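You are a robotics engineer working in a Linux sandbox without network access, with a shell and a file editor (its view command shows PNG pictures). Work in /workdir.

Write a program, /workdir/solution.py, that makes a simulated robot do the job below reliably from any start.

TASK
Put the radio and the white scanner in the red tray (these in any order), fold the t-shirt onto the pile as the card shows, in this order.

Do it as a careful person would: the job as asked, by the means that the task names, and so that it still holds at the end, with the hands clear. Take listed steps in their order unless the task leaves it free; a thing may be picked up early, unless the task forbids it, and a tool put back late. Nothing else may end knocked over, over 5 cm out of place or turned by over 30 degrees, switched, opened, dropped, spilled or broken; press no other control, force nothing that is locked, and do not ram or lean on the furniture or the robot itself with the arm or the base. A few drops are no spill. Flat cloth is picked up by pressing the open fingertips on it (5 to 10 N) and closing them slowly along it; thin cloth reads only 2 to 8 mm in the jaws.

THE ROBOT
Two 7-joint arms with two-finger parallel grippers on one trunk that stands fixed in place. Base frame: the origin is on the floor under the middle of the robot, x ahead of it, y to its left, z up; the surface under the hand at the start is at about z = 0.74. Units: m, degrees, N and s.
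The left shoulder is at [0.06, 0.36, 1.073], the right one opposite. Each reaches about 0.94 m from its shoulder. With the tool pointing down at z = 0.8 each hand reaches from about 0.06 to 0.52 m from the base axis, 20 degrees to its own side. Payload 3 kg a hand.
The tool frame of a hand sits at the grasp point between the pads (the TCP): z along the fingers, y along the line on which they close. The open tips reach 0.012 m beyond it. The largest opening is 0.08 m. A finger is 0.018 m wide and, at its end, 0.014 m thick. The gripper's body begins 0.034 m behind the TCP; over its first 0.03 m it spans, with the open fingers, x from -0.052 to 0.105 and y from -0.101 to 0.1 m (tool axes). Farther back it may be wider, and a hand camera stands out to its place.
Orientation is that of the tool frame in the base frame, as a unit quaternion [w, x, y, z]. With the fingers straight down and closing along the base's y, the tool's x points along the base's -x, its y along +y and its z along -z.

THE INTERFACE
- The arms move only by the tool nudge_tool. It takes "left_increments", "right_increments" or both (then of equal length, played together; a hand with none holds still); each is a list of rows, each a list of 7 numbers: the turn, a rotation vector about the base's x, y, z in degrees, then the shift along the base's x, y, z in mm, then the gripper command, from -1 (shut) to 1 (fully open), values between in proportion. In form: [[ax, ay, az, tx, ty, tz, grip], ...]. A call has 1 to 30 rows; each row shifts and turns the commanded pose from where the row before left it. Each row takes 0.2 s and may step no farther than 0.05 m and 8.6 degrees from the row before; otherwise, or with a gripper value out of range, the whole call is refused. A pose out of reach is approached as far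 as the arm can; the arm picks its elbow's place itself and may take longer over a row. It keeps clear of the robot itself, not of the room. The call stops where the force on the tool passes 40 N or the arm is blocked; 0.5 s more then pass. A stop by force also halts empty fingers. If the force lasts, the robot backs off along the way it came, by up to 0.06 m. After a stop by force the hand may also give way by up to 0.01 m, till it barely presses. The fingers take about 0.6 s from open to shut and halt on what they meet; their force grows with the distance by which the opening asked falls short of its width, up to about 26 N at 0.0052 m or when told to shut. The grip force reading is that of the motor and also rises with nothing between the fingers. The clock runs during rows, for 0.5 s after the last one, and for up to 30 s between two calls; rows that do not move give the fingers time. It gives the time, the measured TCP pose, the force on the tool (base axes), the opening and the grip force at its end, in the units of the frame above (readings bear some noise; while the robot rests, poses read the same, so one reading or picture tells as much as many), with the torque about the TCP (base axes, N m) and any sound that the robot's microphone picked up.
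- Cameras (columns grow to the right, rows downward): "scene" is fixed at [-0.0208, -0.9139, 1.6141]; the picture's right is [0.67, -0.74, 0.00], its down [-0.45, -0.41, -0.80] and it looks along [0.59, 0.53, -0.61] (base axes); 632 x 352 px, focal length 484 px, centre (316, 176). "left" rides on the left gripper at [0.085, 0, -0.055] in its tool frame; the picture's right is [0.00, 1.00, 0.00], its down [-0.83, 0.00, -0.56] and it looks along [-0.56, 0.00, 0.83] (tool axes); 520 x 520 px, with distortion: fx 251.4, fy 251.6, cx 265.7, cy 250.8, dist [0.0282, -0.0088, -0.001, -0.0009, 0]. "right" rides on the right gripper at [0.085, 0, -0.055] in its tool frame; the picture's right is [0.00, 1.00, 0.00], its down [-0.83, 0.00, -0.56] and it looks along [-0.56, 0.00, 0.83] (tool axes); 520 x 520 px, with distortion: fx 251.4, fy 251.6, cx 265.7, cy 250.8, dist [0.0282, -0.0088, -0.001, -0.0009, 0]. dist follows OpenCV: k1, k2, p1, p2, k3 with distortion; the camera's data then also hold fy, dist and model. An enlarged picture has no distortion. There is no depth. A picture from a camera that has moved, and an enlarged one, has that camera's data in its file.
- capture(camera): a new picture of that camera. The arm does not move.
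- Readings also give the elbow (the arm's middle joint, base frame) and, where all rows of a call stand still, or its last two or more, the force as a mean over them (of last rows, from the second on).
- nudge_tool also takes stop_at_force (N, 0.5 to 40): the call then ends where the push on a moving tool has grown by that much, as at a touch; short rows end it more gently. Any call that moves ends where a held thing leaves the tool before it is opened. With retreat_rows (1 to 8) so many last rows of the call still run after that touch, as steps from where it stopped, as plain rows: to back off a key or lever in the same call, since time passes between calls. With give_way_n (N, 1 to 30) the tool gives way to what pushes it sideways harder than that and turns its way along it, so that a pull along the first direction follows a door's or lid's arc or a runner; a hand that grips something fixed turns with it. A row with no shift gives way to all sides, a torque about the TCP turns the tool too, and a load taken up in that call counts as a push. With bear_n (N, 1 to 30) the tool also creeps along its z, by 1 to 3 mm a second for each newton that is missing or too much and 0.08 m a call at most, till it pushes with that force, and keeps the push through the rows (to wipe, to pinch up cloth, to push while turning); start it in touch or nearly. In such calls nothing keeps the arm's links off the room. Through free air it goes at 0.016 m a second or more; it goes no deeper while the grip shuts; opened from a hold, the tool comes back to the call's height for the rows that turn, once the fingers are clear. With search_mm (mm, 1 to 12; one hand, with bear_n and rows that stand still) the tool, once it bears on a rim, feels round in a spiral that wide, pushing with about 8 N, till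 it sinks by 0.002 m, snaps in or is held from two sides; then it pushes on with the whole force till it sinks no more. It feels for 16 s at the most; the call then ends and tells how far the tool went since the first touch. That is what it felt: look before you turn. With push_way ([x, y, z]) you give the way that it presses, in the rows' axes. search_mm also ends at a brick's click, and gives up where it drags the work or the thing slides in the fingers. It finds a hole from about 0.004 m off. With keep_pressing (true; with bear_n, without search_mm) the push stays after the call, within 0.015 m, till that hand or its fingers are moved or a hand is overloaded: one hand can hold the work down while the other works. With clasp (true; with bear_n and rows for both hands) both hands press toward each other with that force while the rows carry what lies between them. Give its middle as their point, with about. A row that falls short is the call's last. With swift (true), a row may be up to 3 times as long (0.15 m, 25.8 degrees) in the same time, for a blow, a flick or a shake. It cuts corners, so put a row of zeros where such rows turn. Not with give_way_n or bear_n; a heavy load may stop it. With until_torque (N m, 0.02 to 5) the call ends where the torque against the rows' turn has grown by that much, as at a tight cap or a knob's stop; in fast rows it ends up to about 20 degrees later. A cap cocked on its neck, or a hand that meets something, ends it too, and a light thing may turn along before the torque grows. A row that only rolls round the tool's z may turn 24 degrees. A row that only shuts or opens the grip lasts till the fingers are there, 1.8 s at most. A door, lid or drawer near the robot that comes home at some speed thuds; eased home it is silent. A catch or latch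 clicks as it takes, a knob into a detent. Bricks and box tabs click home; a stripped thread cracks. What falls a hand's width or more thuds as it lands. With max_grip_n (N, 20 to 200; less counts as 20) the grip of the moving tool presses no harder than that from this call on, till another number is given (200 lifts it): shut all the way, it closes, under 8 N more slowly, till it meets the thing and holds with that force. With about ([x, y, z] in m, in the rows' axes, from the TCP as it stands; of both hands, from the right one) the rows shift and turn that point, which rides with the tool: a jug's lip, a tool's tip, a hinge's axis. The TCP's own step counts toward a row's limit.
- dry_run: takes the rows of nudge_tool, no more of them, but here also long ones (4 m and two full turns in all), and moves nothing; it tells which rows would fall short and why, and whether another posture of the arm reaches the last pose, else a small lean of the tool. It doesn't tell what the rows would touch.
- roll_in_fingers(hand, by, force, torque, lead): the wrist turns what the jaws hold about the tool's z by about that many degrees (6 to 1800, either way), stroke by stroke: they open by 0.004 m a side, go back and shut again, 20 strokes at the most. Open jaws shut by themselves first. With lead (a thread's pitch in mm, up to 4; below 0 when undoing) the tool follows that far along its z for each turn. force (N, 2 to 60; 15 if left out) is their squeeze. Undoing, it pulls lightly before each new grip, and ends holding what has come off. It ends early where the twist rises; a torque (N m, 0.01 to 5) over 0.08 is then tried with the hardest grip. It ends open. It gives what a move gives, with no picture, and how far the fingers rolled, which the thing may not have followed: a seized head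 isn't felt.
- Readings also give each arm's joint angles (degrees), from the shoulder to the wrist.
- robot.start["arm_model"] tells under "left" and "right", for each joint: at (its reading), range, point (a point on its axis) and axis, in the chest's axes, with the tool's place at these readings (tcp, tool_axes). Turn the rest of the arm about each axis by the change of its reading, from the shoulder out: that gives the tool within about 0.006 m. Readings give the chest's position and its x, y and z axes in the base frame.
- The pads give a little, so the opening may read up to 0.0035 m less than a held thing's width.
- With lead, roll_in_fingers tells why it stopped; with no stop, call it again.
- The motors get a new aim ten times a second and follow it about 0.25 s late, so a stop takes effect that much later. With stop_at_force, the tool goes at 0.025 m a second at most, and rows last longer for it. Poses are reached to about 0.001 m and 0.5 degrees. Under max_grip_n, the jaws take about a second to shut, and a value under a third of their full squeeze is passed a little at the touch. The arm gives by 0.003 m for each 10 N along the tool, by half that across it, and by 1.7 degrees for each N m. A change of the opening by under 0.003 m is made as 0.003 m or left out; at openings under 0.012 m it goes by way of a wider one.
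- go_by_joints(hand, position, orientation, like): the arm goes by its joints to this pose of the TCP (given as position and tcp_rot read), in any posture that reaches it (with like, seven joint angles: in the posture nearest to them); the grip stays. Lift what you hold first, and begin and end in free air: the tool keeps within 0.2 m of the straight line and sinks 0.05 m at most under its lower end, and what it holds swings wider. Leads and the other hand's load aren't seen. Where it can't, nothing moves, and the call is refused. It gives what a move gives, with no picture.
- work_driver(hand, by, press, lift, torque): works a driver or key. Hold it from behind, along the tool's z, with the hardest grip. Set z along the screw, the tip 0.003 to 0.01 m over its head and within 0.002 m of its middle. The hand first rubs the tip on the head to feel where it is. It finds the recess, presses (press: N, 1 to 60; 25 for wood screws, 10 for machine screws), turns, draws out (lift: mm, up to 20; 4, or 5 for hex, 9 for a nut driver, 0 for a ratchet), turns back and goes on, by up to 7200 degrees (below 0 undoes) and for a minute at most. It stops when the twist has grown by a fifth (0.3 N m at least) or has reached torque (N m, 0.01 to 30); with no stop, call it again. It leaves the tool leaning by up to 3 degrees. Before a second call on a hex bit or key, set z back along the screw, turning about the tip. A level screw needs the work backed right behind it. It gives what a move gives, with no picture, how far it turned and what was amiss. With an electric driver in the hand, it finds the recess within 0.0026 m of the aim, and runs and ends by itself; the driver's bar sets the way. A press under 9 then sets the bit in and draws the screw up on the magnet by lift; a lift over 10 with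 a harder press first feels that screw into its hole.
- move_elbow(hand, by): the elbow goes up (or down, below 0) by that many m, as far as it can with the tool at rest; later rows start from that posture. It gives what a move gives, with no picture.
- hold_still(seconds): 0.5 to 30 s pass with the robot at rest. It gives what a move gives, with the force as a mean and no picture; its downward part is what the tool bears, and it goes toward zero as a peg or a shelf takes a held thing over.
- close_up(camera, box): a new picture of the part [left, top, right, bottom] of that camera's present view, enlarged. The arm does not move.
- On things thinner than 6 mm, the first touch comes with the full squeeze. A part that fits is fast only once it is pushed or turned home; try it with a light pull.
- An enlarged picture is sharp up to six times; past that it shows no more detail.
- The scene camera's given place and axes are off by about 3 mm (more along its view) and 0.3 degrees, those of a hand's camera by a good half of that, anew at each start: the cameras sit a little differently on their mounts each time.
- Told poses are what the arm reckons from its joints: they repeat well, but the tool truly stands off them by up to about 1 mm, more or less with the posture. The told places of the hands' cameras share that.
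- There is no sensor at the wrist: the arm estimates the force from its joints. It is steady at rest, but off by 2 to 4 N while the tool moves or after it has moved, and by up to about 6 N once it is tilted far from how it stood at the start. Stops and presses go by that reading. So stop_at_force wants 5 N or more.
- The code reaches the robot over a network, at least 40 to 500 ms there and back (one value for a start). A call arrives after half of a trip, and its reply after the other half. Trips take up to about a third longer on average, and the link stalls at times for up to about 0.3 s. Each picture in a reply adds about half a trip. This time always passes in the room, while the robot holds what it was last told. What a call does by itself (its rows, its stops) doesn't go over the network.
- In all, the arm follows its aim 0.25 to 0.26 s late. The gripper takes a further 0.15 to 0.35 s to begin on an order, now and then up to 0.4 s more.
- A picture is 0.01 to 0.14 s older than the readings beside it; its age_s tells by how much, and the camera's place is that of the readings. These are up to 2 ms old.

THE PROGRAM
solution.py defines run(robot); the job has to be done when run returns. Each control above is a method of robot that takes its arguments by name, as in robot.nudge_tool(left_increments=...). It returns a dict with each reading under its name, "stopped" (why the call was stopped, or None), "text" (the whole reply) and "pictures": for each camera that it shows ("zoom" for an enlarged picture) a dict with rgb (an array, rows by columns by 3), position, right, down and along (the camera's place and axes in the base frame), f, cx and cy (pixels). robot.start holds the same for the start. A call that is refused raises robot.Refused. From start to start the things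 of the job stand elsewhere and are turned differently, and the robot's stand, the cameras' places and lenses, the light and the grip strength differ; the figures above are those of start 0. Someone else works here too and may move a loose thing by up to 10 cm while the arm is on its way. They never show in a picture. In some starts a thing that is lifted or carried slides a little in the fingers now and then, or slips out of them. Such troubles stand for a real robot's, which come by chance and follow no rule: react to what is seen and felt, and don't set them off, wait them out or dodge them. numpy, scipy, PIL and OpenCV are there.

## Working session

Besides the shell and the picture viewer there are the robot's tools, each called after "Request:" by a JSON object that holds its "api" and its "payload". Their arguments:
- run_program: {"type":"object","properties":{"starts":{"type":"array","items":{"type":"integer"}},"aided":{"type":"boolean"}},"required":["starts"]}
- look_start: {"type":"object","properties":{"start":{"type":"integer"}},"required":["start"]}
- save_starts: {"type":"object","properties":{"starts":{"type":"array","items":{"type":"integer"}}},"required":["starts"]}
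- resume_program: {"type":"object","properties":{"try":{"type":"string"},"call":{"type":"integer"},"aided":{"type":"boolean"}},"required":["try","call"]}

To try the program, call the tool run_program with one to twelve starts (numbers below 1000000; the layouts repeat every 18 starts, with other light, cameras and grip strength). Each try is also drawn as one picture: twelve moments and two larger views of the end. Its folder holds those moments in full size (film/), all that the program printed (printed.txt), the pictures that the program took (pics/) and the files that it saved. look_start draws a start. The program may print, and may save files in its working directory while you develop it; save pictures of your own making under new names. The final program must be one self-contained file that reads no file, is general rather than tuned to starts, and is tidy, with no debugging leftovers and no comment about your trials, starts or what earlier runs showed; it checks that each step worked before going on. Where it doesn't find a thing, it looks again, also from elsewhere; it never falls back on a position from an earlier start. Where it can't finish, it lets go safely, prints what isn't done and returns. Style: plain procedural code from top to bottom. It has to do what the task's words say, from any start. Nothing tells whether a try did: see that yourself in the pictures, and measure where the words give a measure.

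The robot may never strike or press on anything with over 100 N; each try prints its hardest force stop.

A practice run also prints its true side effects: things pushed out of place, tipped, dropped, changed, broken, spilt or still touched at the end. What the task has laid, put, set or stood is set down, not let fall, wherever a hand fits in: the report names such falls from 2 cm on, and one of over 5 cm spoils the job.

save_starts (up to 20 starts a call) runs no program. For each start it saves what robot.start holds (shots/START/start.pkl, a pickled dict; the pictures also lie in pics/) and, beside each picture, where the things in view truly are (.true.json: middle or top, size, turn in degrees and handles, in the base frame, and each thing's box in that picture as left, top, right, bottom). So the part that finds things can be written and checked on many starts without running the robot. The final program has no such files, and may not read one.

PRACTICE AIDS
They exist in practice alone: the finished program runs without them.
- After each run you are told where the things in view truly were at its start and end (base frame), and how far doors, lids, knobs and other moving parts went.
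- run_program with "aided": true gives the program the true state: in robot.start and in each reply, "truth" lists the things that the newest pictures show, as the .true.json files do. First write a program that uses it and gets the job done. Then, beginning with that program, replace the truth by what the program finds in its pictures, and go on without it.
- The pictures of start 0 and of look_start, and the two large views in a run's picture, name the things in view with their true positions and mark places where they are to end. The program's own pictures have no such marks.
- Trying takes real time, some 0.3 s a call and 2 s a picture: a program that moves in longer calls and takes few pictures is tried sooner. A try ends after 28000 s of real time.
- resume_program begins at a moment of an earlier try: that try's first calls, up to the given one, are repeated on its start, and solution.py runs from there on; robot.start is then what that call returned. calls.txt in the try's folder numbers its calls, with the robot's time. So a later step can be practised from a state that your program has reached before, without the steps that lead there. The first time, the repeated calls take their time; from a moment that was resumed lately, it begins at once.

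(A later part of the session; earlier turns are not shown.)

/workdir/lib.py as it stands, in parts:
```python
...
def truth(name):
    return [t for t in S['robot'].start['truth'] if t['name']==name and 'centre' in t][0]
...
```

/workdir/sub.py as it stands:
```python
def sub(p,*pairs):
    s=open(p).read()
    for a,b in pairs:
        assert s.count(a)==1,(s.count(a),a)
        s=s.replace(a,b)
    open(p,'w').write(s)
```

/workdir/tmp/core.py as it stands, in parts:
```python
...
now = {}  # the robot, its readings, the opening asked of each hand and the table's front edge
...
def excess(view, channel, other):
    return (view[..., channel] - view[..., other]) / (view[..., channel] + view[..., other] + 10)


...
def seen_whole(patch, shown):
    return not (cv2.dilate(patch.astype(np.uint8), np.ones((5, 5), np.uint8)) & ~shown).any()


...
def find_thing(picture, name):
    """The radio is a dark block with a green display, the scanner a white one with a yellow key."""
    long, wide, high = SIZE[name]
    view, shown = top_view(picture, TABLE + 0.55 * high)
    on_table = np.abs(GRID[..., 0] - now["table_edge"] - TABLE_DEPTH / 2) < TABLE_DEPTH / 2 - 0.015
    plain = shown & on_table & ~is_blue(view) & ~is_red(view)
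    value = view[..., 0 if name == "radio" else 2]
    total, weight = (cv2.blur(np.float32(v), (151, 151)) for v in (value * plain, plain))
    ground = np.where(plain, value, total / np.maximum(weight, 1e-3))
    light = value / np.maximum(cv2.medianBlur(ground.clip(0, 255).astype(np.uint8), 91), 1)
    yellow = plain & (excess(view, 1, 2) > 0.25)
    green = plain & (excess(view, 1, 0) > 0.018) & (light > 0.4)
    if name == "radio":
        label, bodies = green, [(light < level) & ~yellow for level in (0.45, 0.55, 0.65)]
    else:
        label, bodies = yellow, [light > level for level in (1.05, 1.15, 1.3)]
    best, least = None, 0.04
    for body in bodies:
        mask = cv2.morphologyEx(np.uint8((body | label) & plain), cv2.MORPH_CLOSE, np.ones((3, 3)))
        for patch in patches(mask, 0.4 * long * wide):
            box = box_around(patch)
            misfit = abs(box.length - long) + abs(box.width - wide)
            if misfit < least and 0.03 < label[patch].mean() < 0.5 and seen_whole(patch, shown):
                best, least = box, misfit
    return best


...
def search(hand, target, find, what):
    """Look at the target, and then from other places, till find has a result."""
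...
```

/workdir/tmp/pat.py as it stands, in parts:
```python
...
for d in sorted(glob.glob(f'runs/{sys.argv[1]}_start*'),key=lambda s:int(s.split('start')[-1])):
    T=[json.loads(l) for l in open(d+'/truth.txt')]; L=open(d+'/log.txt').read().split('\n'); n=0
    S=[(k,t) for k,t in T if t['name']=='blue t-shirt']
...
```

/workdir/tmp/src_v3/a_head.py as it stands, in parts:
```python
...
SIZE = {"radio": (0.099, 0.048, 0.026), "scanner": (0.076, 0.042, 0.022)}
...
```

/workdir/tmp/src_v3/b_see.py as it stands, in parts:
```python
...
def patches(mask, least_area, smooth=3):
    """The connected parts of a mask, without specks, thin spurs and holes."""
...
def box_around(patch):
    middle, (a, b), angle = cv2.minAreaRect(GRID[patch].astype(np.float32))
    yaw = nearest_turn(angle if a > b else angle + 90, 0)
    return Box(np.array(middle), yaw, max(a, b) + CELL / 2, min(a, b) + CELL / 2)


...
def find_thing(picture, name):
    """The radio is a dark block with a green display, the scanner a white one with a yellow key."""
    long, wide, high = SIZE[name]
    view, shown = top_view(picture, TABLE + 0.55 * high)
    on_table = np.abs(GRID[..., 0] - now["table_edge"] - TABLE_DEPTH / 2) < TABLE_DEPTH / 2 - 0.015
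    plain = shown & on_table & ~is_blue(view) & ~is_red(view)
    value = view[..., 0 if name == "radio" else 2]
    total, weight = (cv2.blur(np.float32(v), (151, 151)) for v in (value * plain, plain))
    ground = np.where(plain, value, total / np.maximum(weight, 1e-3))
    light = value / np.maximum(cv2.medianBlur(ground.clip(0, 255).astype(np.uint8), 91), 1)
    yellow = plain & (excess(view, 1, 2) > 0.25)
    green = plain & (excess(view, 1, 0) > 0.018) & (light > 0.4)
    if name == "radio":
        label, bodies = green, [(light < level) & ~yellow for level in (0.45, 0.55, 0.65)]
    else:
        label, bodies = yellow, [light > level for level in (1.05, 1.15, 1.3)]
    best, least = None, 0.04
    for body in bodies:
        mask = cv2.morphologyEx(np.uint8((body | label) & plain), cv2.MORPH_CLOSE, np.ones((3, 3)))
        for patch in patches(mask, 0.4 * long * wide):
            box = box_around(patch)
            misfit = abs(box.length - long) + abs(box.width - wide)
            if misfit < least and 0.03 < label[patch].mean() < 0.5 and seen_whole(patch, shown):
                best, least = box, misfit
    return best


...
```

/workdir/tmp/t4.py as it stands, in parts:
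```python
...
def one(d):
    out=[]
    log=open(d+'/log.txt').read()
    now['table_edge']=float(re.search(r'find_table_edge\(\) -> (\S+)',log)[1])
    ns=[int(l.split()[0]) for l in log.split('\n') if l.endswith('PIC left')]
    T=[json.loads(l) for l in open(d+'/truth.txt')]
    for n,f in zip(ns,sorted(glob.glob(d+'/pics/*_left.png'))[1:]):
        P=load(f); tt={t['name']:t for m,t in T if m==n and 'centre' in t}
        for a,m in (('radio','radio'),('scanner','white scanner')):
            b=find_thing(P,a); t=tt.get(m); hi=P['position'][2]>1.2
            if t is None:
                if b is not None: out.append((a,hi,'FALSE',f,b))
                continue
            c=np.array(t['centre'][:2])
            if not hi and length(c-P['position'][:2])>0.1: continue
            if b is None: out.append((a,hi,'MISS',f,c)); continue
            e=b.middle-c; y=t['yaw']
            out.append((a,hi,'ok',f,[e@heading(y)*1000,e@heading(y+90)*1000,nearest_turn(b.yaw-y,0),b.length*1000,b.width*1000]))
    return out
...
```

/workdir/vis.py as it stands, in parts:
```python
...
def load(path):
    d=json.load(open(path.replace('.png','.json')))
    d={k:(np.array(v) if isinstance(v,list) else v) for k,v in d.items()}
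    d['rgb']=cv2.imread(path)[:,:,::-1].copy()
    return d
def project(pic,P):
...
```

Request:
{"api": "run_program", "payload": {"starts": [1300,1301,1302,1303,1304,1305,1306,1307], "aided": true}}

```text
start 1300: the program ran to its end; ended at 216 s after 150 calls; force stops 0; side effects: none; picture: runs/043_start1300/film.png
truly, at the start (base frame, m): radio middle [0.388, 0.159, 0.753], turned 179.0 degrees; red tray top [0.47, 0.42, 0.744], turned -90.0 degrees; white scanner middle [0.626, 0.248, 0.751], turned -118.0 degrees; blue t-shirt middle [0.581, -0.14, 0.762], its own corners (two of the hem, then the upper outer ends) [[0.559, -0.22, 0.743], [0.36, -0.129, 0.742], [0.675, 0.149, 0.748], [0.516, -0.291, 0.741]], the middle of its top edge [0.788, -0.145, 0.742], 37% lying open; red tray middle [0.47, 0.42, 0.755], turned -90.0 degrees
truly, at the end (base frame, m): radio middle [0.388, 0.159, 0.753], turned 179.0 degrees; red tray top [0.47, 0.42, 0.744], turned -90.0 degrees; white scanner middle [0.557, 0.328, 0.772], turned -38.0 degrees; blue t-shirt middle [0.581, -0.14, 0.762], its own corners (two of the hem, then the upper outer ends) [[0.559, -0.22, 0.743], [0.36, -0.129, 0.742], [0.675, 0.149, 0.748], [0.516, -0.291, 0.741]], the middle of its top edge [0.788, -0.145, 0.742], 37% lying open; folded blue t-shirt middle [0.429, -0.507, 0.769], turned -88.0 degrees; folded blue t-shirt middle [0.446, -0.502, 0.749], turned -91.0 degrees

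start 1301: the program ran to its end; ended at 386 s after 265 calls; force stops 0; side effects: radio was let fall 4 cm into its place; picture: runs/043_start1301/film.png
truly, at the start (base frame, m): radio middle [0.477, 0.062, 0.753], turned -87.0 degrees; red tray top [0.52, 0.27, 0.744], turned -90.0 degrees; white scanner middle [0.673, 0.105, 0.751], turned 18.0 degrees; blue t-shirt middle [0.612, -0.291, 0.762], its own corners (two of the hem, then the upper outer ends) [[0.585, -0.37, 0.743], [0.392, -0.266, 0.742], [0.724, -0.009, 0.748], [0.537, -0.438, 0.741]], the middle of its top edge [0.818, -0.31, 0.742], 37% lying open; red tray middle [0.52, 0.27, 0.755], turned -90.0 degrees
truly, at the end (base frame, m): radio middle [0.366, 0.209, 0.764], turned -101.0 degrees; red tray top [0.52, 0.27, 0.744], turned -90.0 degrees; white scanner middle [0.578, 0.272, 0.755], turned -90.0 degrees; blue t-shirt middle [0.612, -0.291, 0.762], its own corners (two of the hem, then the upper outer ends) [[0.585, -0.37, 0.743], [0.392, -0.266, 0.742], [0.724, -0.009, 0.748], [0.537, -0.438, 0.741]], the middle of its top edge [0.818, -0.31, 0.742], 37% lying open; folded blue t-shirt middle [0.519, -0.712, 0.769], turned -87.0 degrees

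start 1302: the program ran to its end; ended at 369 s after 224 calls; force stops 3, the hardest at 40 N; side effects: none; picture: runs/043_start1302/film.png
truly, at the start (base frame, m): radio middle [0.431, 0.11, 0.753], turned 81.0 degrees; red tray top [0.47, 0.37, 0.744], turned -90.0 degrees; white scanner middle [0.606, 0.232, 0.751], turned 73.0 degrees; blue t-shirt middle [0.487, -0.194, 0.762], its own corners (two of the hem, then the upper outer ends) [[0.457, -0.272, 0.743], [0.268, -0.163, 0.742], [0.608, 0.084, 0.748], [0.408, -0.338, 0.741]], the middle of its top edge [0.693, -0.219, 0.742], 37% lying open; red tray middle [0.47, 0.37, 0.755], turned -90.0 degrees
truly, at the end (base frame, m): radio middle [0.412, 0.368, 0.768], turned 90.0 degrees; red tray top [0.47, 0.37, 0.744], turned -90.0 degrees; white scanner middle [0.606, 0.232, 0.751], turned 73.0 degrees; blue t-shirt middle [0.487, -0.194, 0.762], its own corners (two of the hem, then the upper outer ends) [[0.457, -0.272, 0.743], [0.268, -0.163, 0.742], [0.608, 0.084, 0.748], [0.408, -0.338, 0.741]], the middle of its top edge [0.693, -0.219, 0.742], 37% lying open; folded blue t-shirt middle [0.441, -0.567, 0.769], turned -92.0 degrees; folded blue t-shirt middle [0.458, -0.567, 0.749], turned -95.0 degrees

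start 1303: the program ran to its end; ended at 119 s after 78 calls; force stops 0; side effects: radio was let fall 3 cm into its place; picture: runs/043_start1303/film.png
truly, at the start (base frame, m): radio middle [0.361, 0.122, 0.753], turned -20.0 degrees; red tray top [0.52, 0.37, 0.744], turned -90.0 degrees; white scanner middle [0.706, 0.235, 0.751], turned 152.0 degrees; blue t-shirt middle [0.585, -0.193, 0.762], its own corners (two of the hem, then the upper outer ends) [[0.547, -0.267, 0.742], [0.372, -0.136, 0.742], [0.738, 0.069, 0.748], [0.49, -0.327, 0.741]], the middle of its top edge [0.787, -0.242, 0.742], 37% lying open; red tray middle [0.52, 0.37, 0.755], turned -90.0 degrees
truly, at the end (base frame, m): radio middle [0.482, 0.229, 0.753], turned 5.0 degrees; red tray top [0.52, 0.37, 0.744], turned -90.0 degrees; white scanner middle [0.706, 0.235, 0.751], turned 152.0 degrees; blue t-shirt middle [0.585, -0.193, 0.762], its own corners (two of the hem, then the upper outer ends) [[0.547, -0.267, 0.742], [0.372, -0.136, 0.742], [0.738, 0.069, 0.748], [0.49, -0.327, 0.741]], the middle of its top edge [0.787, -0.242, 0.742], 37% lying open; folded blue t-shirt middle [0.516, -0.564, 0.769], turned -92.0 degrees; folded blue t-shirt middle [0.533, -0.564, 0.749], turned -95.0 degrees

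start 1304: the program ran to its end; ended at 188 s after 112 calls; force stops 0; side effects: white scanner was let fall 3 cm into its place; picture: runs/043_start1304/film.png
truly, at the start (base frame, m): radio middle [0.546, 0.135, 0.753], turned -3.0 degrees; red tray top [0.52, 0.42, 0.744], turned -90.0 degrees; white scanner middle [0.587, 0.245, 0.751], turned -35.0 degrees; blue t-shirt middle [0.549, -0.141, 0.762], its own corners (two of the hem, then the upper outer ends) [[0.512, -0.215, 0.743], [0.335, -0.088, 0.742], [0.697, 0.124, 0.748], [0.456, -0.277, 0.741]], the middle of its top edge [0.751, -0.186, 0.742], 37% lying open; red tray middle [0.52, 0.42, 0.755], turned -90.0 degrees
truly, at the end (base frame, m): radio middle [0.546, 0.135, 0.753], turned -3.0 degrees; red tray top [0.52, 0.42, 0.744], turned -90.0 degrees; white scanner middle [0.58, 0.381, 0.765], turned 12.0 degrees; blue t-shirt middle [0.549, -0.141, 0.762], its own corners (two of the hem, then the upper outer ends) [[0.512, -0.215, 0.743], [0.335, -0.088, 0.742], [0.697, 0.124, 0.748], [0.456, -0.277, 0.741]], the middle of its top edge [0.751, -0.186, 0.742], 37% lying open; folded blue t-shirt middle [0.507, -0.561, 0.769], turned -89.0 degrees; folded blue t-shirt middle [0.524, -0.556, 0.749], turned -91.0 degrees

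start 1305: the program ran to its end; ended at 316 s after 181 calls; force stops 4, the hardest at 41 N; side effects: cs tray was pushed out of place; picture: runs/043_start1305/film.png
truly, at the start (base frame, m): radio middle [0.328, 0.083, 0.753], turned 75.0 degrees; red tray top [0.47, 0.37, 0.744], turned -90.0 degrees; white scanner middle [0.434, 0.077, 0.751], turned 115.0 degrees; blue t-shirt middle [0.489, -0.215, 0.762], its own corners (two of the hem, then the upper outer ends) [[0.457, -0.292, 0.743], [0.272, -0.177, 0.742], [0.618, 0.06, 0.748], [0.406, -0.357, 0.741]], the middle of its top edge [0.694, -0.246, 0.742], 37% lying open; red tray middle [0.47, 0.37, 0.755], turned -90.0 degrees
truly, at the end (base frame, m): radio middle [0.328, 0.083, 0.753], turned 75.0 degrees; red tray top [0.806, 0.343, 0.744], turned -90.0 degrees; white scanner middle [0.665, 0.349, 0.751], turned 90.0 degrees; blue t-shirt middle [0.489, -0.215, 0.762], its own corners (two of the hem, then the upper outer ends) [[0.457, -0.292, 0.743], [0.272, -0.177, 0.742], [0.618, 0.06, 0.748], [0.406, -0.357, 0.741]], the middle of its top edge [0.694, -0.246, 0.742], 37% lying open; folded blue t-shirt middle [0.449, -0.623, 0.769], turned -82.0 degrees; folded blue t-shirt middle [0.463, -0.609, 0.749], turned -85.0 degrees

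start 1306: the program ran to its end; ended at 438 s after 293 calls; force stops 0; side effects: none; picture: runs/043_start1306/film.png
truly, at the start (base frame, m): radio middle [0.434, 0.099, 0.753], turned -116.0 degrees; red tray top [0.52, 0.37, 0.744], turned -90.0 degrees; white scanner middle [0.591, 0.206, 0.751], turned 76.0 degrees; blue t-shirt middle [0.547, -0.195, 0.762], its own corners (two of the hem, then the upper outer ends) [[0.516, -0.272, 0.743], [0.329, -0.161, 0.742], [0.671, 0.082, 0.748], [0.466, -0.339, 0.741]], the middle of its top edge [0.752, -0.222, 0.742], 37% lying open; red tray middle [0.52, 0.37, 0.755], turned -90.0 degrees
truly, at the end (base frame, m): radio middle [0.465, 0.378, 0.757], turned 91.0 degrees; red tray top [0.52, 0.37, 0.744], turned -90.0 degrees; white scanner middle [0.586, 0.328, 0.765], turned -179.0 degrees; blue t-shirt middle [0.547, -0.195, 0.762], its own corners (two of the hem, then the upper outer ends) [[0.516, -0.272, 0.743], [0.329, -0.161, 0.742], [0.671, 0.082, 0.748], [0.466, -0.339, 0.741]], the middle of its top edge [0.752, -0.222, 0.742], 37% lying open; folded blue t-shirt middle [0.52, -0.539, 0.769], turned -96.0 degrees; folded blue t-shirt middle [0.536, -0.541, 0.749], turned -99.0 degrees

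start 1307: the program ran to its end; ended at 357 s after 240 calls; force stops 0; side effects: none; picture: runs/043_start1307/film.png
truly, at the start (base frame, m): radio middle [0.303, 0.048, 0.753], turned 151.0 degrees; red tray top [0.47, 0.22, 0.744], turned -90.0 degrees; white scanner middle [0.507, -0.018, 0.751], turned 122.0 degrees; blue t-shirt middle [0.497, -0.335, 0.762], its own corners (two of the hem, then the upper outer ends) [[0.467, -0.412, 0.743], [0.279, -0.302, 0.742], [0.619, -0.057, 0.748], [0.417, -0.479, 0.741]], the middle of its top edge [0.703, -0.361, 0.742], 37% lying open; red tray middle [0.47, 0.22, 0.755], turned -90.0 degrees
truly, at the end (base frame, m): radio middle [0.411, 0.211, 0.757], turned -90.0 degrees; red tray top [0.47, 0.22, 0.744], turned -90.0 degrees; white scanner middle [0.564, 0.107, 0.761], turned -170.0 degrees; blue t-shirt middle [0.497, -0.335, 0.762], its own corners (two of the hem, then the upper outer ends) [[0.467, -0.412, 0.743], [0.279, -0.302, 0.742], [0.619, -0.057, 0.748], [0.417, -0.479, 0.741]], the middle of its top edge [0.703, -0.361, 0.742], 37% lying open
```

```bash
cd /workdir; python3 tmp/rim.py 043 2>&1 | cut -c1-200; grep -h "DROP\|DONE" runs/043_start1300/log.txt | head -3
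```

```text
1300 mode 0
     FAILED the scanner does not get into the tray rdxrdxrdxrdxrdxrdxrdxrdx
   scanner ?                              {'radio': [[0.388, 0.159, 0.753], 179.0, 0], 'white scanner': [[0.557, 0.328, 0.772], -38.0, 34]}
1301 mode 1
   scanner ?                              rP           -> ?                          tray ?
   scanner ?                                           -> ?                          tray ?
     SKIP rdx
   scanner ?                              xP           -> ?                          tray ?
   radio   ?                              P            -> ?                          tray ?
   radio   ?                              rP           -> ?                          tray ?
   radio   ?                              P            -> ?                          tray ?
     FAILED I cannot find the radio and the tray 
   radio   ?                              {'radio': [[0.366, 0.209, 0.764], -101.0, 90], 'white scanner': [[0.578, 0.272, 0.755], -90.0, 0]}
1302 mode 0
   radio   ?                              P            -> ?                          tray ?
     FAILED I cannot find the radio and the tray rdxr!dxrdxr!dxrdxrdxr!dxP
   radio   ?                              {'radio': [[0.412, 0.368, 0.768], 90.0, 90], 'white scanner': [[0.606, 0.232, 0.751], 73.0, 0]}
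1303 mode 1
   radio   ?                              P            -> ?                          tray ?
     FAILED I cannot find the radio and the tray 
   radio   ?                              {'radio': [[0.482, 0.229, 0.753], 5.0, 180], 'white scanner': [[0.706, 0.235, 0.751], 152.0, 0]}
1304 mode 0
   scanner ?                              P            -> ?                          tray ?
     SKIP Px
   scanner ?                                           -> ?                          tray ?
     FAILED I cannot find the scanner and the tray 
   scanner ?                              {'radio': [[0.546, 0.135, 0.753], -3.0, 0], 'white scanner': [[0.58, 0.381, 0.765], 12.0, 90]}
1305 mode 1
     FAILED the scanner does not get into the tray rPPPPP!P!P!P!
   scanner ?                              {'radio': [[0.328, 0.083, 0.753], 75.0, 0], 'white scanner': [[0.665, 0.349, 0.751], 90.0, 0]}
1306 mode 0
   radio   ?                              rdxP         -> ?                          tray ?
   radio   ?                              rdx          -> ?                          tray ?
     SKIP rdxrdx
   radio   ?                              P            -> ?                          tray ?
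   scanner ?                              rdxrdxP      -> ?                          tray ?
   scanner ?                              P            -> ?                          tray ?
     FAILED I cannot find the scanner and the tray rdx
   scanner ?                              {'radio': [[0.465, 0.378, 0.757], 91.0, 0], 'white scanner': [[0.586, 0.328, 0.765], -179.0, 90]}
1307 mode 1
   radio   ?                              P            -> ?                          tray ?
   radio   ?                              rdx          -> ?                          tray ?
   radio   ?                              rP           -> ?                          tray ?
   radio   ?                              rP           -> ?                          tray ?
   scanner ?                              rdxP         -> ?                          tray ?
     FAILED I cannot find the scanner and the tray 
   scanner ?                              {'radio': [[0.411, 0.211, 0.757], -90.0, 0], 'white scanner': [[0.564, 0.107, 0.761], -170.0, 90]}
DROP scanner {"radio": [[0.388, 0.159, 0.753], 179.0, 0], "white scanner": [[0.557, 0.334, 0.775], -40.0, 38]}
```

```bash
cd /workdir; cat tmp/vt3.py; cat mkcore.sh; cat tmp/lp.py; python3 - <<'EOF'
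import cv2,glob,numpy as np,sys
sys.path.insert(0,'.')
from vis import *
ims=[]
for k,c in ((1300,(.557,.328)),(1301,(.366,.209)),(1302,(.412,.368)),(1303,(.482,.229)),(1304,(.58,.381)),(1306,(.586,.328)),(1307,(.564,.107)),(1305,(.665,.349))):
    F=[f for f in sorted(glob.glob(f'runs/043_start{k}/pics/*_left.png'))]
    for f in F[::-1]:
        p=load(f)
        if p['position'][2]>1.1: break
    u,v=project(p,np.array([[[c[0],c[1],0.76]]]))[0,0].astype(int)
    im=p['rgb'][max(v-60,0):v+60,max(u-60,0):u+60,::-1]
    ims.append(cv2.resize(im,(360,360),interpolation=cv2.INTER_CUBIC))
cv2.imwrite('tmp/a.png',np.vstack([np.hstack(ims[:4]),np.hstack(ims[4:])]))
EOF
```

```text
import sys,glob,json,re
sys.path.insert(0,'tmp'); sys.path.insert(0,'.')
src=open('tmp/core.py').read().replace('best, least = box, misfit','best, least = box, misfit; now["dbg"]=(misfit,label[patch].mean(),np.median(excess(view,1,0 if name=="radio" else 2)[patch&label]))')
import types; C=types.ModuleType('C'); exec(src,C.__dict__)
import pickle,numpy as np,cv2
from vis import load
R=[r for r in pickle.load(open('tmp/vt_core.pkl','rb')) if r[1] in C.SIZE and r[3]]
out={}
for f,name,kind,e in R[::2]:
    d=f.split('/pics')[0]; C.now['table_edge']=float(re.search(r'find_table_edge\(\) -> ([\d.]+)',open(d+'/log.txt').read())[1])
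    C.find_thing(load(f),name); out.setdefault((name,kind),[]).append(C.now['dbg'])
for k,v in out.items(): print(k,np.percentile(v,[0,2,50,98,100],0).T.round(3).tolist())
cd /workdir; cat src/a_head.py src/b_see.py src/c_move.py src/d_job.py > tmp/core.py
import sys,glob
sys.path.insert(0,'tmp'); sys.path.insert(0,'.'); import core as C
from vis import *
for d in sorted(glob.glob(f'runs/{sys.argv[1]}_start*')):
    F=sorted(glob.glob(d+'/pics/*_left.png'))[1:]; C.now.pop('table_edge',None); C.now['table_edge']=C.find_table_edge(load(F[0]))
    if len(F)<=10: continue
    print(d)
    for f in F[1:]:
        p=load(f); r=[C.find_thing(p,n) for n in C.SIZE]
        print('  ',f[-12:-9],'z%.2f'%p['position'][2],[None if b is None else (b.middle.round(3).tolist(),round(b.yaw)) for b in r])
```

View /workdir/tmp/a.png

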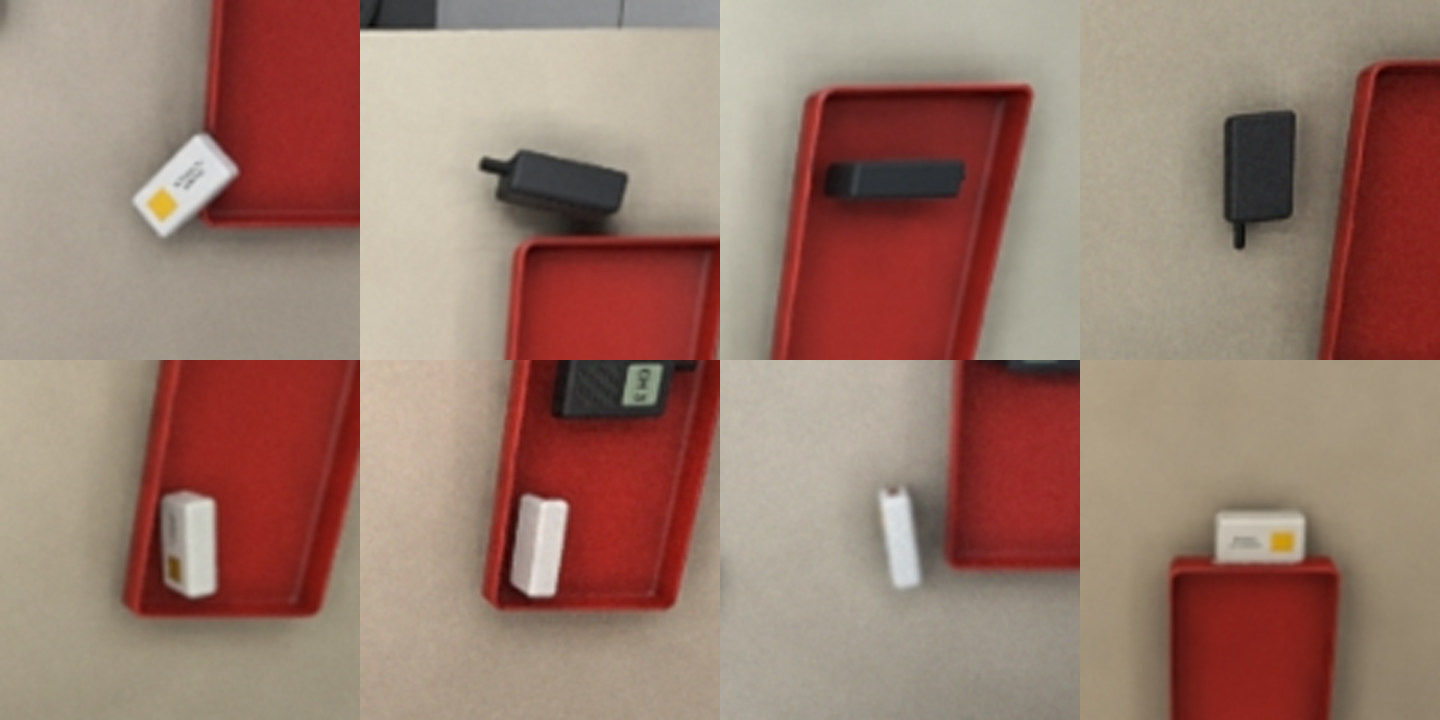

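```bash
cd /workdir; cat tmp/vt2.py; nproc; ls runs | cut -c1-3 | uniq -c | tr '\n' ' '
```

```text
import sys,glob,json,re
sys.path.insert(0,'tmp'); sys.path.insert(0,'.')
import core as C, core_old as O, numpy as np, cv2
from vis import load
from multiprocessing import Pool
cv2.setNumThreads(1)
def one(d):
    log=open(d+'/log.txt').read(); L=[l for l in log.split('\n') if ' PIC ' in l]
    F=sorted(f for f in glob.glob(d+'/pics/*.png') if not f.split('/')[-1].startswith('000'))[-len(L):]
    e=float(re.search(r'find_table_edge\(\) -> ([\d.]+)',log)[1]); C.now['table_edge']=O.now['table_edge']=e
    out=[]; home=None
    for f,l in zip(F,L):
        if 'PIC right' not in l or 'side_view' in l: continue
        p=load(f)
        if p['position'][2]<1.1: continue
        if home is None:
            a,b=C.find_pile(p),O.find_pile(p)
            if b is None: out.append((f,'pile',a is None)); continue
            home=b; out.append((f,'pile',None if a is None else (*(a.middle-b.middle),a.length-b.length,a.width-b.width,(a.yaw-b.yaw)/1000,a.length,a.width)))
        else:
            a,b=C.find_shirt(p,home),O.find_shirt(p,home)
            if b is None or a is None:
                if (a is None)!=(b is None): out.append((f,'diff',a is None))
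                continue
            per=cv2.arcLength(max(cv2.findContours(b.astype(np.uint8),0,1)[0],key=len),True)
            out.append((f,'shirt',((a&~b).sum()/per*2e-3,(b&~a).sum()/per*2e-3)))
    return out
if __name__=='__main__':
    ds=[d for r in sys.argv[1:] for d in sorted(glob.glob(f'runs/{r}_start*'))]
    R=sum(Pool(2).map(one,ds),[])
    np.set_printoptions(suppress=True,precision=1)
    for k in ('pile','shirt'):
        e=np.array([r[2] for r in R if r[1]==k and isinstance(r[2],tuple)])*1000
        print(k,len(e),'mean',e.mean(0),'sd',e.std(0),'min',e.min(0),'max',e.max(0))
    print([r for r in R if not isinstance(r[2],tuple)])
    print(sorted([(round(max(r[2])*1000,1),r[0]) for r in R if r[1]=='shirt'])[-4:])
2
      1 002       1 003       3 004       1 005      12 006      12 007      12 008      12 009       4 010      12 011      12 012       4 013       4 014      12 015       6 016      12 017      12 018       6 019      12 020      12 021      12 022       1 023      12 024       1 025       1 026       1 027       1 028       1 029       1 030       1 031       1 032       1 033      12 034      12 036      12 037      12 038      12 039       9 040      12 041       1 042       8 043 
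```

```bash
cd /workdir; cat > tmp/vt4.py <<'EOF'
# vt4.py runs... : every candidate patch of find_thing on left pictures of aided runs, with truth
import sys,glob,json,re,pickle
sys.path.insert(0,'tmp'); sys.path.insert(0,'.')
import core as C, numpy as np, cv2
from vis import load
from multiprocessing import Pool
cv2.setNumThreads(1)
src=open('tmp/core.py').read()
src=src.replace('            misfit = ','            CAND.append((box, label[patch].mean(), seen_whole(patch, shown), patch.sum()*4e-6/(box.length*box.width), np.median(light[patch]), np.median(excess(view,2,0)[patch]), np.median(excess(view,0,1)[patch])))\n            misfit = ',1)
exec('CAND=[]\n'+src,C.__dict__)
def one(d):
    log=open(d+'/log.txt').read(); L=[l for l in log.split('\n') if ' PIC ' in l]
    F=sorted(f for f in glob.glob(d+'/pics/*.png') if not f.split('/')[-1].startswith('000'))[-len(L):]
    C.now['table_edge']=float(re.search(r'find_table_edge\(\) -> ([\d.]+)',log)[1])
    T=[json.loads(l) for l in open(d+'/truth.txt')]; out=[]
    for f,l in zip(F,L):
        if 'PIC left' not in l: continue
        n=int(l.split()[0]); p=load(f)
        for name,tn in (('radio','radio'),('scanner','white scanner')):
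            t=[t for k,t in T if k==n and t['name']==tn]
            C.CAND.clear(); r=C.find_thing(p,name)
            out.append((f,name,p['position'][2],t[0] if t else None,None if r is None else tuple(r),[(tuple(c[0]),)+c[1:] for c in C.CAND]))
    return out
if __name__=='__main__':
    ds=[d for r in sys.argv[2:] for d in sorted(glob.glob(f'runs/{r}_start*'))]
    pickle.dump(sum(Pool(2).map(one,ds),[]),open(sys.argv[1],'wb'))
EOF
sh mkcore.sh; time python3 tmp/vt4.py tmp/c1.pkl 043 034 036 040 024
```

```text
real	1m18.077s
user	2m13.260s
sys	0m17.430s
```

```bash
cd /workdir; cat > tmp/vt5.py <<'EOF'
import pickle,numpy as np,sys
R=pickle.load(open(sys.argv[1],'rb')); SIZE={"radio": (0.099, 0.048, 0.026), "scanner": (0.076, 0.042, 0.022)}
print(len(R))
np.set_printoptions(precision=3,suppress=True,linewidth=200)
for name in SIZE:
    L,W,H=SIZE[name]; tip=[];false=[];miss=0
    for f,nm,z,t,r,cands in R:
        if nm!=name: continue
        for b,lab,whole,fill,light,eb,er in cands:
            if not whole: continue
            good=t is not None and np.linalg.norm(b[0]-t['centre'][:2])<0.025
            mis=abs(b[2]-L)+max(0,b[3]-W,H-b[3])
            row=(f[5:].replace('/pics',''),round(z,2),np.array([mis,b[2],b[3],lab,fill,light,eb,er]),t and t['tilt'])
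            if good and t['tilt']>60: tip.append(row)
            if not good and mis<0.03: false.append(row)
    print(name,'tipped',len(tip)); [print('  ',*r) for r in tip[::3]]
    print(name,'false',len(false)); [print('  ',*r) for r in sorted(false,key=lambda r:r[2][0])[:16]]
EOF
python3 tmp/vt5.py tmp/c1.pkl
```

```text
1816
radio tipped 150
   043_start1301/285_left.png 1.35 [ 0.01   0.109  0.044  0.     0.69   0.382 -0.027  0.014] 90
   043_start1301/288_left.png 1.36 [ 0.006  0.105  0.046  0.     0.693  0.355 -0.029  0.016] 90
   043_start1301/290_left.png 1.35 [ 0.005  0.097  0.051  0.     0.721  0.338 -0.035  0.017] 90
   043_start1301/292_left.png 1.36 [ 0.012  0.111  0.042  0.     0.664  0.386 -0.023  0.013] 90
   043_start1301/294_left.png 1.35 [ 0.012  0.087  0.039  0.     0.638  0.27  -0.103  0.054] 90
   043_start1301/296_left.png 1.35 [ 0.009  0.103  0.053  0.     0.77   0.323 -0.061  0.027] 90
   043_start1302/082_left.png 1.35 [ 0.019  0.107  0.059  0.     0.747  0.384 -0.079  0.043] 90
   043_start1302/085_left.png 1.35 [ 0.015  0.107  0.055  0.     0.716  0.397 -0.058  0.024] 90
   043_start1302/087_left.png 1.35 [ 0.015  0.107  0.055  0.023  0.797  0.387 -0.057  0.02 ] 90
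   043_start1302/090_left.png 0.95 [ 0.047  0.135  0.059  0.     0.755  0.322 -0.065  0.031] 90
   043_start1302/104_left.png 1.35 [ 0.018  0.109  0.056  0.     0.675  0.382 -0.058  0.023] 90
   043_start1302/107_left.png 1.36 [ 0.023  0.109  0.061  0.025  0.709  0.393 -0.059  0.021] 90
   043_start1302/109_left.png 0.95 [ 0.057  0.143  0.061  0.     0.707  0.326 -0.074  0.039] 90
   043_start1302/123_left.png 1.35 [ 0.017  0.106  0.057  0.     0.647  0.372 -0.052  0.02 ] 90
   043_start1302/125_left.png 1.35 [ 0.021  0.11   0.058  0.021  0.723  0.378 -0.054  0.018] 90
   043_start1302/128_left.png 0.95 [ 0.057  0.143  0.062  0.     0.712  0.339 -0.077  0.039] 90
   043_start1302/141_left.png 1.35 [ 0.012  0.106  0.053  0.     0.653  0.367 -0.041  0.016] 90
   043_start1302/144_left.png 1.35 [ 0.025  0.107  0.065  0.017  0.653  0.384 -0.056  0.018] 90
   043_start1302/146_left.png 1.35 [ 0.013  0.104  0.056  0.     0.687  0.375 -0.063  0.026] 90
   043_start1302/148_left.png 1.35 [ 0.017  0.111  0.053  0.     0.688  0.421 -0.052  0.023] 90
   043_start1302/150_left.png 1.35 [ 0.022  0.106  0.063  0.05   0.679  0.35  -0.051  0.009] 90
   043_start1302/153_left.png 0.95 [ 0.061  0.141  0.067  0.     0.661  0.338 -0.075  0.036] 90
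   043_start1302/166_left.png 1.36 [ 0.013  0.108  0.053  0.     0.645  0.365 -0.038  0.014] 90
   043_start1302/168_left.png 1.35 [ 0.026  0.11   0.063  0.022  0.616  0.369 -0.049  0.013] 90
   043_start1302/171_left.png 0.95 [ 0.059  0.139  0.067  0.     0.676  0.353 -0.075  0.035] 90
   043_start1302/184_left.png 1.35 [ 0.005  0.104  0.044  0.     0.724  0.367 -0.028  0.011] 90
   043_start1302/186_left.png 1.35 [ 0.025  0.104  0.068  0.023  0.585  0.361 -0.046  0.012] 90
   043_start1302/189_left.png 0.95 [ 0.063  0.139  0.071  0.     0.637  0.361 -0.076  0.035] 90
   043_start1302/202_left.png 1.35 [ 0.003  0.102  0.043  0.     0.72   0.368 -0.023  0.01 ] 90
   043_start1302/204_left.png 1.35 [ 0.009  0.108  0.043  0.021  0.749  0.36  -0.023  0.005] 90
   043_start1302/206_left.png 1.35 [ 0.006  0.105  0.046  0.     0.751  0.361 -0.052  0.022] 90
   043_start1302/208_left.png 1.35 [ 0.013  0.112  0.046  0.     0.728  0.416 -0.039  0.018] 90
   043_start1302/211_left.png 1.35 [ 0.005  0.104  0.043  0.062  0.78   0.33  -0.027  0.003] 90
   043_start1302/226_left.png 1.35 [ 0.002  0.097  0.028  0.     0.801  0.361 -0.005  0.003] 90
   043_start1302/228_left.png 1.35 [ 0.003  0.096  0.034  0.027  0.814  0.35  -0.005  0.002] 90
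   043_start1302/230_left.png 1.35 [ 0.002  0.101  0.031  0.     0.751  0.352 -0.008  0.005] 90
   043_start1302/232_left.png 1.35 [ 0.     0.099  0.031  0.     0.813  0.399 -0.005  0.004] 90
   043_start1302/235_left.png 1.35 [ 0.001  0.1    0.037  0.07   0.776  0.326 -0.012  0.001] 90
   043_start1302/237_left.png 0.95 [ 0.022  0.121  0.044  0.     0.685  0.289  0.006 -0.   ] 90
   043_start1302/250_left.png 1.36 [ 0.006  0.093  0.029  0.     0.927  0.315 -0.013  0.017] 90
   043_start1302/252_left.png 1.35 [ 0.004  0.095  0.033  0.     0.915  0.282 -0.019  0.022] 90
   043_start1302/254_left.png 1.35 [ 0.004  0.095  0.027  0.     0.917  0.324 -0.017  0.021] 90
   043_start1302/257_left.png 1.35 [ 0.004  0.095  0.035  0.     0.846  0.349 -0.014  0.02 ] 90
   043_start1302/259_left.png 1.35 [ 0.     0.099  0.027  0.     0.929  0.281 -0.022  0.026] 90
   043_start1303/083_left.png 1.35 [ 0.008  0.095  0.052  0.     0.828  0.379 -0.004  0.007] 180
   043_start1303/086_left.png 1.35 [ 0.003  0.096  0.048  0.     0.823  0.354 -0.004  0.007] 180
   043_start1303/088_left.png 1.35 [0.005 0.096 0.05  0.    0.827 0.346 0.001 0.004] 180
   043_start1303/090_left.png 1.36 [ 0.005  0.096  0.05   0.     0.811  0.346 -0.002  0.008] 180
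   043_start1303/093_left.png 1.35 [0.005 0.097 0.051 0.    0.837 0.384 0.002 0.004] 180
   043_start1303/095_left.png 1.35 [ 0.009  0.094  0.052  0.     0.829  0.309 -0.     0.006] 180
radio false 14
   043_start1301/137_left.png 0.87 [ 0.004  0.095  0.041  0.     0.648  0.555 -0.147  0.074] 0
   043_start1301/111_left.png 0.87 [ 0.009  0.091  0.049  0.636  0.896  1.217  0.004 -0.03 ] 0
   043_start1301/070_left.png 0.87 [ 0.015  0.084  0.047  0.712  0.787  1.243 -0.001 -0.025] 0
   043_start1307/201_left.png 0.87 [ 0.016  0.083  0.045  0.621  0.896  1.277  0.012 -0.027] 0
   043_start1301/070_left.png 0.87 [ 0.018  0.084  0.051  0.644  0.8    1.22  -0.002 -0.025] 0
   043_start1307/253_left.png 0.87 [ 0.018  0.081  0.047  0.718  0.897  1.301  0.022 -0.04 ] 0
   043_start1302/232_left.png 1.35 [ 0.019  0.117  0.025  0.     0.712  0.412 -0.039  0.013] 90
   043_start1301/111_left.png 0.87 [ 0.019  0.08   0.043  0.779  0.957  1.273  0.006 -0.033] 0
   043_start1301/111_left.png 0.87 [ 0.019  0.08   0.047  0.761  0.88   1.266  0.006 -0.032] 0
   043_start1301/070_left.png 0.87 [ 0.024  0.075  0.041  0.74   0.977  1.252 -0.001 -0.026] 0
   043_start1307/253_left.png 0.87 [ 0.024  0.075  0.039  0.812  1.032  1.319  0.026 -0.042] 0
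   043_start1307/253_left.png 0.87 [ 0.024  0.075  0.045  0.766  0.948  1.311  0.025 -0.042] 0
   043_start1307/201_left.png 0.87 [ 0.028  0.071  0.037  0.757  1.041  1.305  0.014 -0.03 ] 0
   043_start1307/201_left.png 0.87 [ 0.028  0.071  0.043  0.744  0.912  1.305  0.014 -0.029] 0
scanner tipped 62
   043_start1304/112_left.png 1.36 [ 0.005  0.081  0.023  0.     0.927  1.54  -0.03   0.012] 90
   043_start1304/115_left.png 1.35 [ 0.005  0.081  0.026  0.     0.9    1.512 -0.035  0.014] 90
   043_start1304/117_left.png 1.35 [ 0.005  0.081  0.027  0.     0.91   1.543 -0.033  0.013] 90
   043_start1304/119_left.png 1.35 [ 0.008  0.084  0.024  0.     0.912  1.507 -0.034  0.013] 90
   043_start1304/122_left.png 1.35 [ 0.003  0.079  0.024  0.     0.915  1.527 -0.031  0.011] 90
   043_start1304/124_left.png 1.35 [ 0.009  0.085  0.036  0.036  0.724  1.503 -0.042  0.018] 90
   043_start1304/127_left.png 1.35 [ 0.005  0.081  0.027  0.     0.868  1.509 -0.035  0.014] 90
   043_start1304/129_left.png 1.35 [ 0.004  0.08   0.032  0.014  0.794  1.54  -0.034  0.013] 90
   043_start1304/131_left.png 1.35 [ 0.007  0.083  0.025  0.     0.897  1.506 -0.034  0.013] 90
   043_start1304/134_left.png 1.35 [ 0.003  0.079  0.024  0.     0.916  1.537 -0.031  0.01 ] 90
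   043_start1304/136_left.png 1.35 [ 0.009  0.085  0.035  0.025  0.762  1.503 -0.041  0.018] 90
   043_start1306/323_left.png 1.35 [ 0.001  0.077  0.027  0.     0.977  1.565 -0.032  0.011] 90
   043_start1306/325_left.png 1.35 [ 0.001  0.077  0.029  0.     0.998  1.549 -0.033  0.012] 90
   043_start1306/327_left.png 1.35 [ 0.003  0.079  0.023  0.     0.944  1.555 -0.029  0.01 ] 90
   043_start1306/329_left.png 1.35 [ 0.002  0.075  0.021  0.     1.039  1.574 -0.026  0.008] 90
   043_start1306/331_left.png 1.35 [ 0.003  0.079  0.033  0.     0.945  1.501 -0.043  0.018] 90
   043_start1307/262_left.png 1.36 [ 0.007  0.083  0.025  0.     0.921  1.401 -0.038  0.013] 90
   043_start1307/265_left.png 1.35 [ 0.003  0.079  0.023  0.     0.916  1.431 -0.036  0.011] 90
   043_start1307/267_left.png 1.35 [ 0.003  0.076  0.019  0.     0.923  1.473 -0.032  0.008] 90
   043_start1307/271_left.png 1.35 [ 0.006  0.082  0.025  0.     0.901  1.373 -0.036  0.011] 90
   043_start1307/273_left.png 1.35 [ 0.006  0.082  0.024  0.     0.911  1.489 -0.035  0.01 ] 90
scanner false 617
   043_start1302/186_left.png 1.35 [ 0.     0.076  0.026  0.     0.675  1.064 -0.107  0.041] 0
   043_start1302/204_left.png 1.35 [ 0.     0.076  0.033  0.     0.597  1.066 -0.107  0.042] 0
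   043_start1307/121_left.png 1.35 [ 0.     0.076  0.038  0.     0.634  1.061 -0.099  0.036] 0
   043_start1302/208_left.png 1.35 [ 0.     0.076  0.032  0.     0.672  1.066 -0.102  0.039] 0
   043_start1307/179_left.png 1.35 [ 0.     0.076  0.041  0.     0.593  1.058 -0.1    0.037] 0
   043_start1302/148_left.png 1.35 [ 0.     0.076  0.029  0.     0.648  1.061 -0.102  0.039] 0
   043_start1307/065_left.png 1.35 [ 0.     0.076  0.035  0.     0.542  1.056 -0.105  0.042] 0
   034_start357/025_left.png 1.35 [ 0.     0.076  0.032  0.     0.579  1.066 -0.104  0.043] 0
   034_start353/046_left.png 1.35 [ 0.001  0.075  0.038  0.     0.643  1.06  -0.096  0.035] 0
   043_start1307/267_left.png 1.35 [ 0.001  0.075  0.033  0.     0.537  1.055 -0.102  0.037] 90
   043_start1305/008_left.png 0.95 [ 0.001  0.075  0.034  0.     0.627  1.055 -0.098  0.038] 0
   043_start1305/114_left.png 1.35 [ 0.001  0.077  0.037  0.     0.566  1.054 -0.099  0.037] 0
   034_start357/023_left.png 1.35 [ 0.001  0.077  0.03   0.     0.612  1.066 -0.105  0.042] 0
   043_start1307/104_left.png 1.35 [ 0.001  0.077  0.04   0.     0.55   1.056 -0.104  0.042] 0
   034_start354/043_left.png 1.35 [ 0.001  0.077  0.041  0.     0.759  1.058 -0.096  0.038] 0
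   043_start1303/095_left.png 1.35 [ 0.001  0.077  0.041  0.     0.54   1.057 -0.091  0.033] 0
```

```bash
cd /workdir; python3 - <<'EOF'
from sub import sub
sub('src/b_see.py',
('''    """The radio is a dark block with a green display, the scanner a white one with a yellow key."""
''','''    """The radio is a dark block with a green display, the scanner a white one with a yellow key.

    Tipped over, it hides its label and has to be clearly dark or white and of the right size."""
'''),
('''    if name == "radio":
        label, bodies = green, [(light < level) & ~yellow for level in (0.45, 0.55, 0.65)]
    else:
        label, bodies = yellow, [light > level for level in (1.05, 1.15, 1.3)]
''','''    if name == "radio":
        grey = ~yellow & (excess(view, 0, 1) < 0.15)
        label, bodies = green, [(light < level) & grey for level in (0.45, 0.55, 0.65)]
    else:
        label, bodies = yellow, [light > level for level in (1.3, 1.15, 1.05)]
'''),
('''        for patch in patches(mask, 0.4 * long * wide):
            box = box_around(patch)
            misfit = abs(box.length - long) + abs(box.width - wide)
            if misfit < least and 0.03 < label[patch].mean() < 0.5 and seen_whole(patch, shown):
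                best, least = box, misfit
''','''        for patch in patches(mask, 0.7 * long * high):
            box = box_around(patch)
            misfit = abs(box.length - long) + abs(box.width - wide)
            if not 0.03 < label[patch].mean() < 0.5:
                if bodies[0][patch].mean() < 0.6:
                    continue
                misfit = 0.02 + abs(box.length - long) + max(0, box.width - wide, high - box.width)
            if misfit < least and seen_whole(patch, shown):
                best, least = box, misfit
'''))
EOF
cat > tmp/vt6.py <<'EOF'
import pickle,numpy as np,sys
np.set_printoptions(precision=1,suppress=True,linewidth=200)
for fn in sys.argv[1:]:
    R=pickle.load(open(fn,'rb')); print(fn,len(R)); G={}
    for f,nm,z,t,r,c in R:
        if t is None:
            if r is not None: print('   no truth but found',f,nm,np.round(r[0],3))
            continue
        intray=t['centre'][2]>(0.7545 if nm=='radio' else 0.7525)
        key=(nm,'high' if z>1.1 else 'mid' if z>0.9 else 'low','tipped' if t['tilt']>60 else 'tilt' if t['tilt']>4 else 'tray' if intray else 'table')
        e=None
        if r is not None:
            d=r[0]-t['centre'][:2]; a=np.radians(t['yaw']); e=[abs(d@[np.cos(a),np.sin(a)])*1e3,abs(d@[-np.sin(a),np.cos(a)])*1e3,abs((r[1]-t['yaw']+90)%180-90)]
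            if np.linalg.norm(d)>0.03: print('   WRONG',f,key,np.round(d*1000)); 
        G.setdefault(key,[]).append(e)
    for k in sorted(G):
        E=np.array([e for e in G[k] if e is not None]).reshape(-1,3)
        print('  ',k,'%d/%d'%(len(E),len(G[k])),*((np.median(E,0),E.max(0)) if len(E) else ()))
EOF
sh mkcore.sh; python3 tmp/vt4.py tmp/c2.pkl 043 034 036 040 024; python3 tmp/vt6.py tmp/c1.pkl tmp/c2.pkl
```

```text
tmp/c1.pkl 1816
   ('radio', 'high', 'table') 191/191 [1.9 1.  0.7] [8.4 5.9 3. ]
   ('radio', 'high', 'tilt') 19/19 [2.4 3.  0.7] [15.3  8.4  8.7]
   ('radio', 'high', 'tipped') 8/43 [1.  2.5 1.4] [2.9 9.9 2. ]
   ('radio', 'high', 'tray') 259/259 [4. 2. 0.] [12.   7.7  4.4]
   ('radio', 'low', 'table') 55/91 [4.9 1.1 1. ] [14.8  4.   5. ]
   ('radio', 'low', 'tilt') 5/10 [12.  1.  0.] [16.   2.7  1. ]
   ('radio', 'low', 'tipped') 0/8
   ('radio', 'low', 'tray') 18/87 [4.7 0.9 1. ] [12.   3.1  2. ]
   ('radio', 'mid', 'table') 63/95 [2.  1.4 0.6] [ 9.  13.4 46.2]
   ('radio', 'mid', 'tilt') 9/10 [7.2 2.1 0. ] [21.   6.   4.5]
   ('radio', 'mid', 'tipped') 0/8
   ('radio', 'mid', 'tray') 24/87 [2. 1. 1.] [7.1 3.  2. ]
   ('scanner', 'high', 'table') 323/323 [2.1 1.9 0.4] [7.  9.4 2. ]
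   ('scanner', 'high', 'tilt') 24/24 [2.8 3.4 6.2] [10.4  6.9 12.1]
   ('scanner', 'high', 'tipped') 1/22 [ 7.  13.8 12. ] [ 7.  13.8 12. ]
   ('scanner', 'high', 'tray') 143/143 [1. 2. 0.] [12.  7.  4.]
   ('scanner', 'low', 'table') 61/155 [6.1 1.8 0.8] [14.6  5.   5. ]
   ('scanner', 'low', 'tilt') 13/15 [20.   3.4  6. ] [25.   9.1 90. ]
   ('scanner', 'low', 'tray') 17/26 [10.   1.9  0. ] [12.9  7.   4. ]
   ('scanner', 'mid', 'table') 89/158 [3.1 2.1 0.5] [ 9.6 12.6  3. ]
   ('scanner', 'mid', 'tilt') 16/16 [12.3  5.9  1.2] [17.   9.1 90. ]
   ('scanner', 'mid', 'tray') 24/26 [5.  2.2 0. ] [16.2  8.   1.1]
tmp/c2.pkl 1816
   WRONG runs/036_start349/pics/011_left.png ('scanner', 'low', 'table') [-392. -167.]
   WRONG runs/040_start1105/pics/011_left.png ('scanner', 'low', 'table') [-403. -170.]
   WRONG runs/024_start331/pics/011_left.png ('scanner', 'low', 'table') [-400. -155.]
   ('radio', 'high', 'table') 191/191 [1.9 1.  0.7] [8.4 5.9 3. ]
   ('radio', 'high', 'tilt') 18/19 [3.5 2.  0.8] [13.1  5.6  5.6]
   ('radio', 'high', 'tipped') 43/43 [1.  2.  0.4] [11. 11. 11.]
   ('radio', 'high', 'tray') 259/259 [9. 2. 0.] [15.   7.6  2. ]
   ('radio', 'low', 'table') 55/91 [4.9 1.1 1. ] [14.8  4.   5. ]
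   ('radio', 'low', 'tilt') 6/10 [12.3  1.   0.1] [16.   3.   1.5]
   ('radio', 'low', 'tipped') 0/8
   ('radio', 'low', 'tray') 18/87 [5.1 0.9 0.7] [14.5  2.8  2. ]
   ('radio', 'mid', 'table') 63/95 [2.  1.4 0.6] [ 9.  13.4 46.2]
   ('radio', 'mid', 'tilt') 9/10 [6.  1.7 1. ] [17.6  6.   4.8]
   ('radio', 'mid', 'tipped') 0/8
   ('radio', 'mid', 'tray') 24/87 [4.1 1.2 1. ] [13.5  6.   2. ]
   ('scanner', 'high', 'table') 323/323 [2.1 1.9 0.4] [7.  9.4 2. ]
   ('scanner', 'high', 'tilt') 24/24 [2.8 3.4 6.2] [10.4  6.9 12.1]
   ('scanner', 'high', 'tipped') 22/22 [3.5 4.3 0.5] [ 8.  15.3 12. ]
   ('scanner', 'high', 'tray') 143/143 [1. 2. 0.] [12.  7.  4.]
   ('scanner', 'low', 'table') 64/155 [6.4 1.9 0.9] [280.4 339.3  62. ]
   ('scanner', 'low', 'tilt') 13/15 [20.8  4.   6. ] [25.1  9.1 90. ]
   ('scanner', 'low', 'tray') 17/26 [10.   1.9  0. ] [12.9  7.   4. ]
   ('scanner', 'mid', 'table') 89/158 [3.1 2.1 0.5] [ 9.6 12.6  3. ]
   ('scanner', 'mid', 'tilt') 16/16 [12.3  5.9  1.2] [17.   9.1 90. ]
   ('scanner', 'mid', 'tray') 24/26 [5.  2.2 0. ] [16.2  8.   1.1]
```

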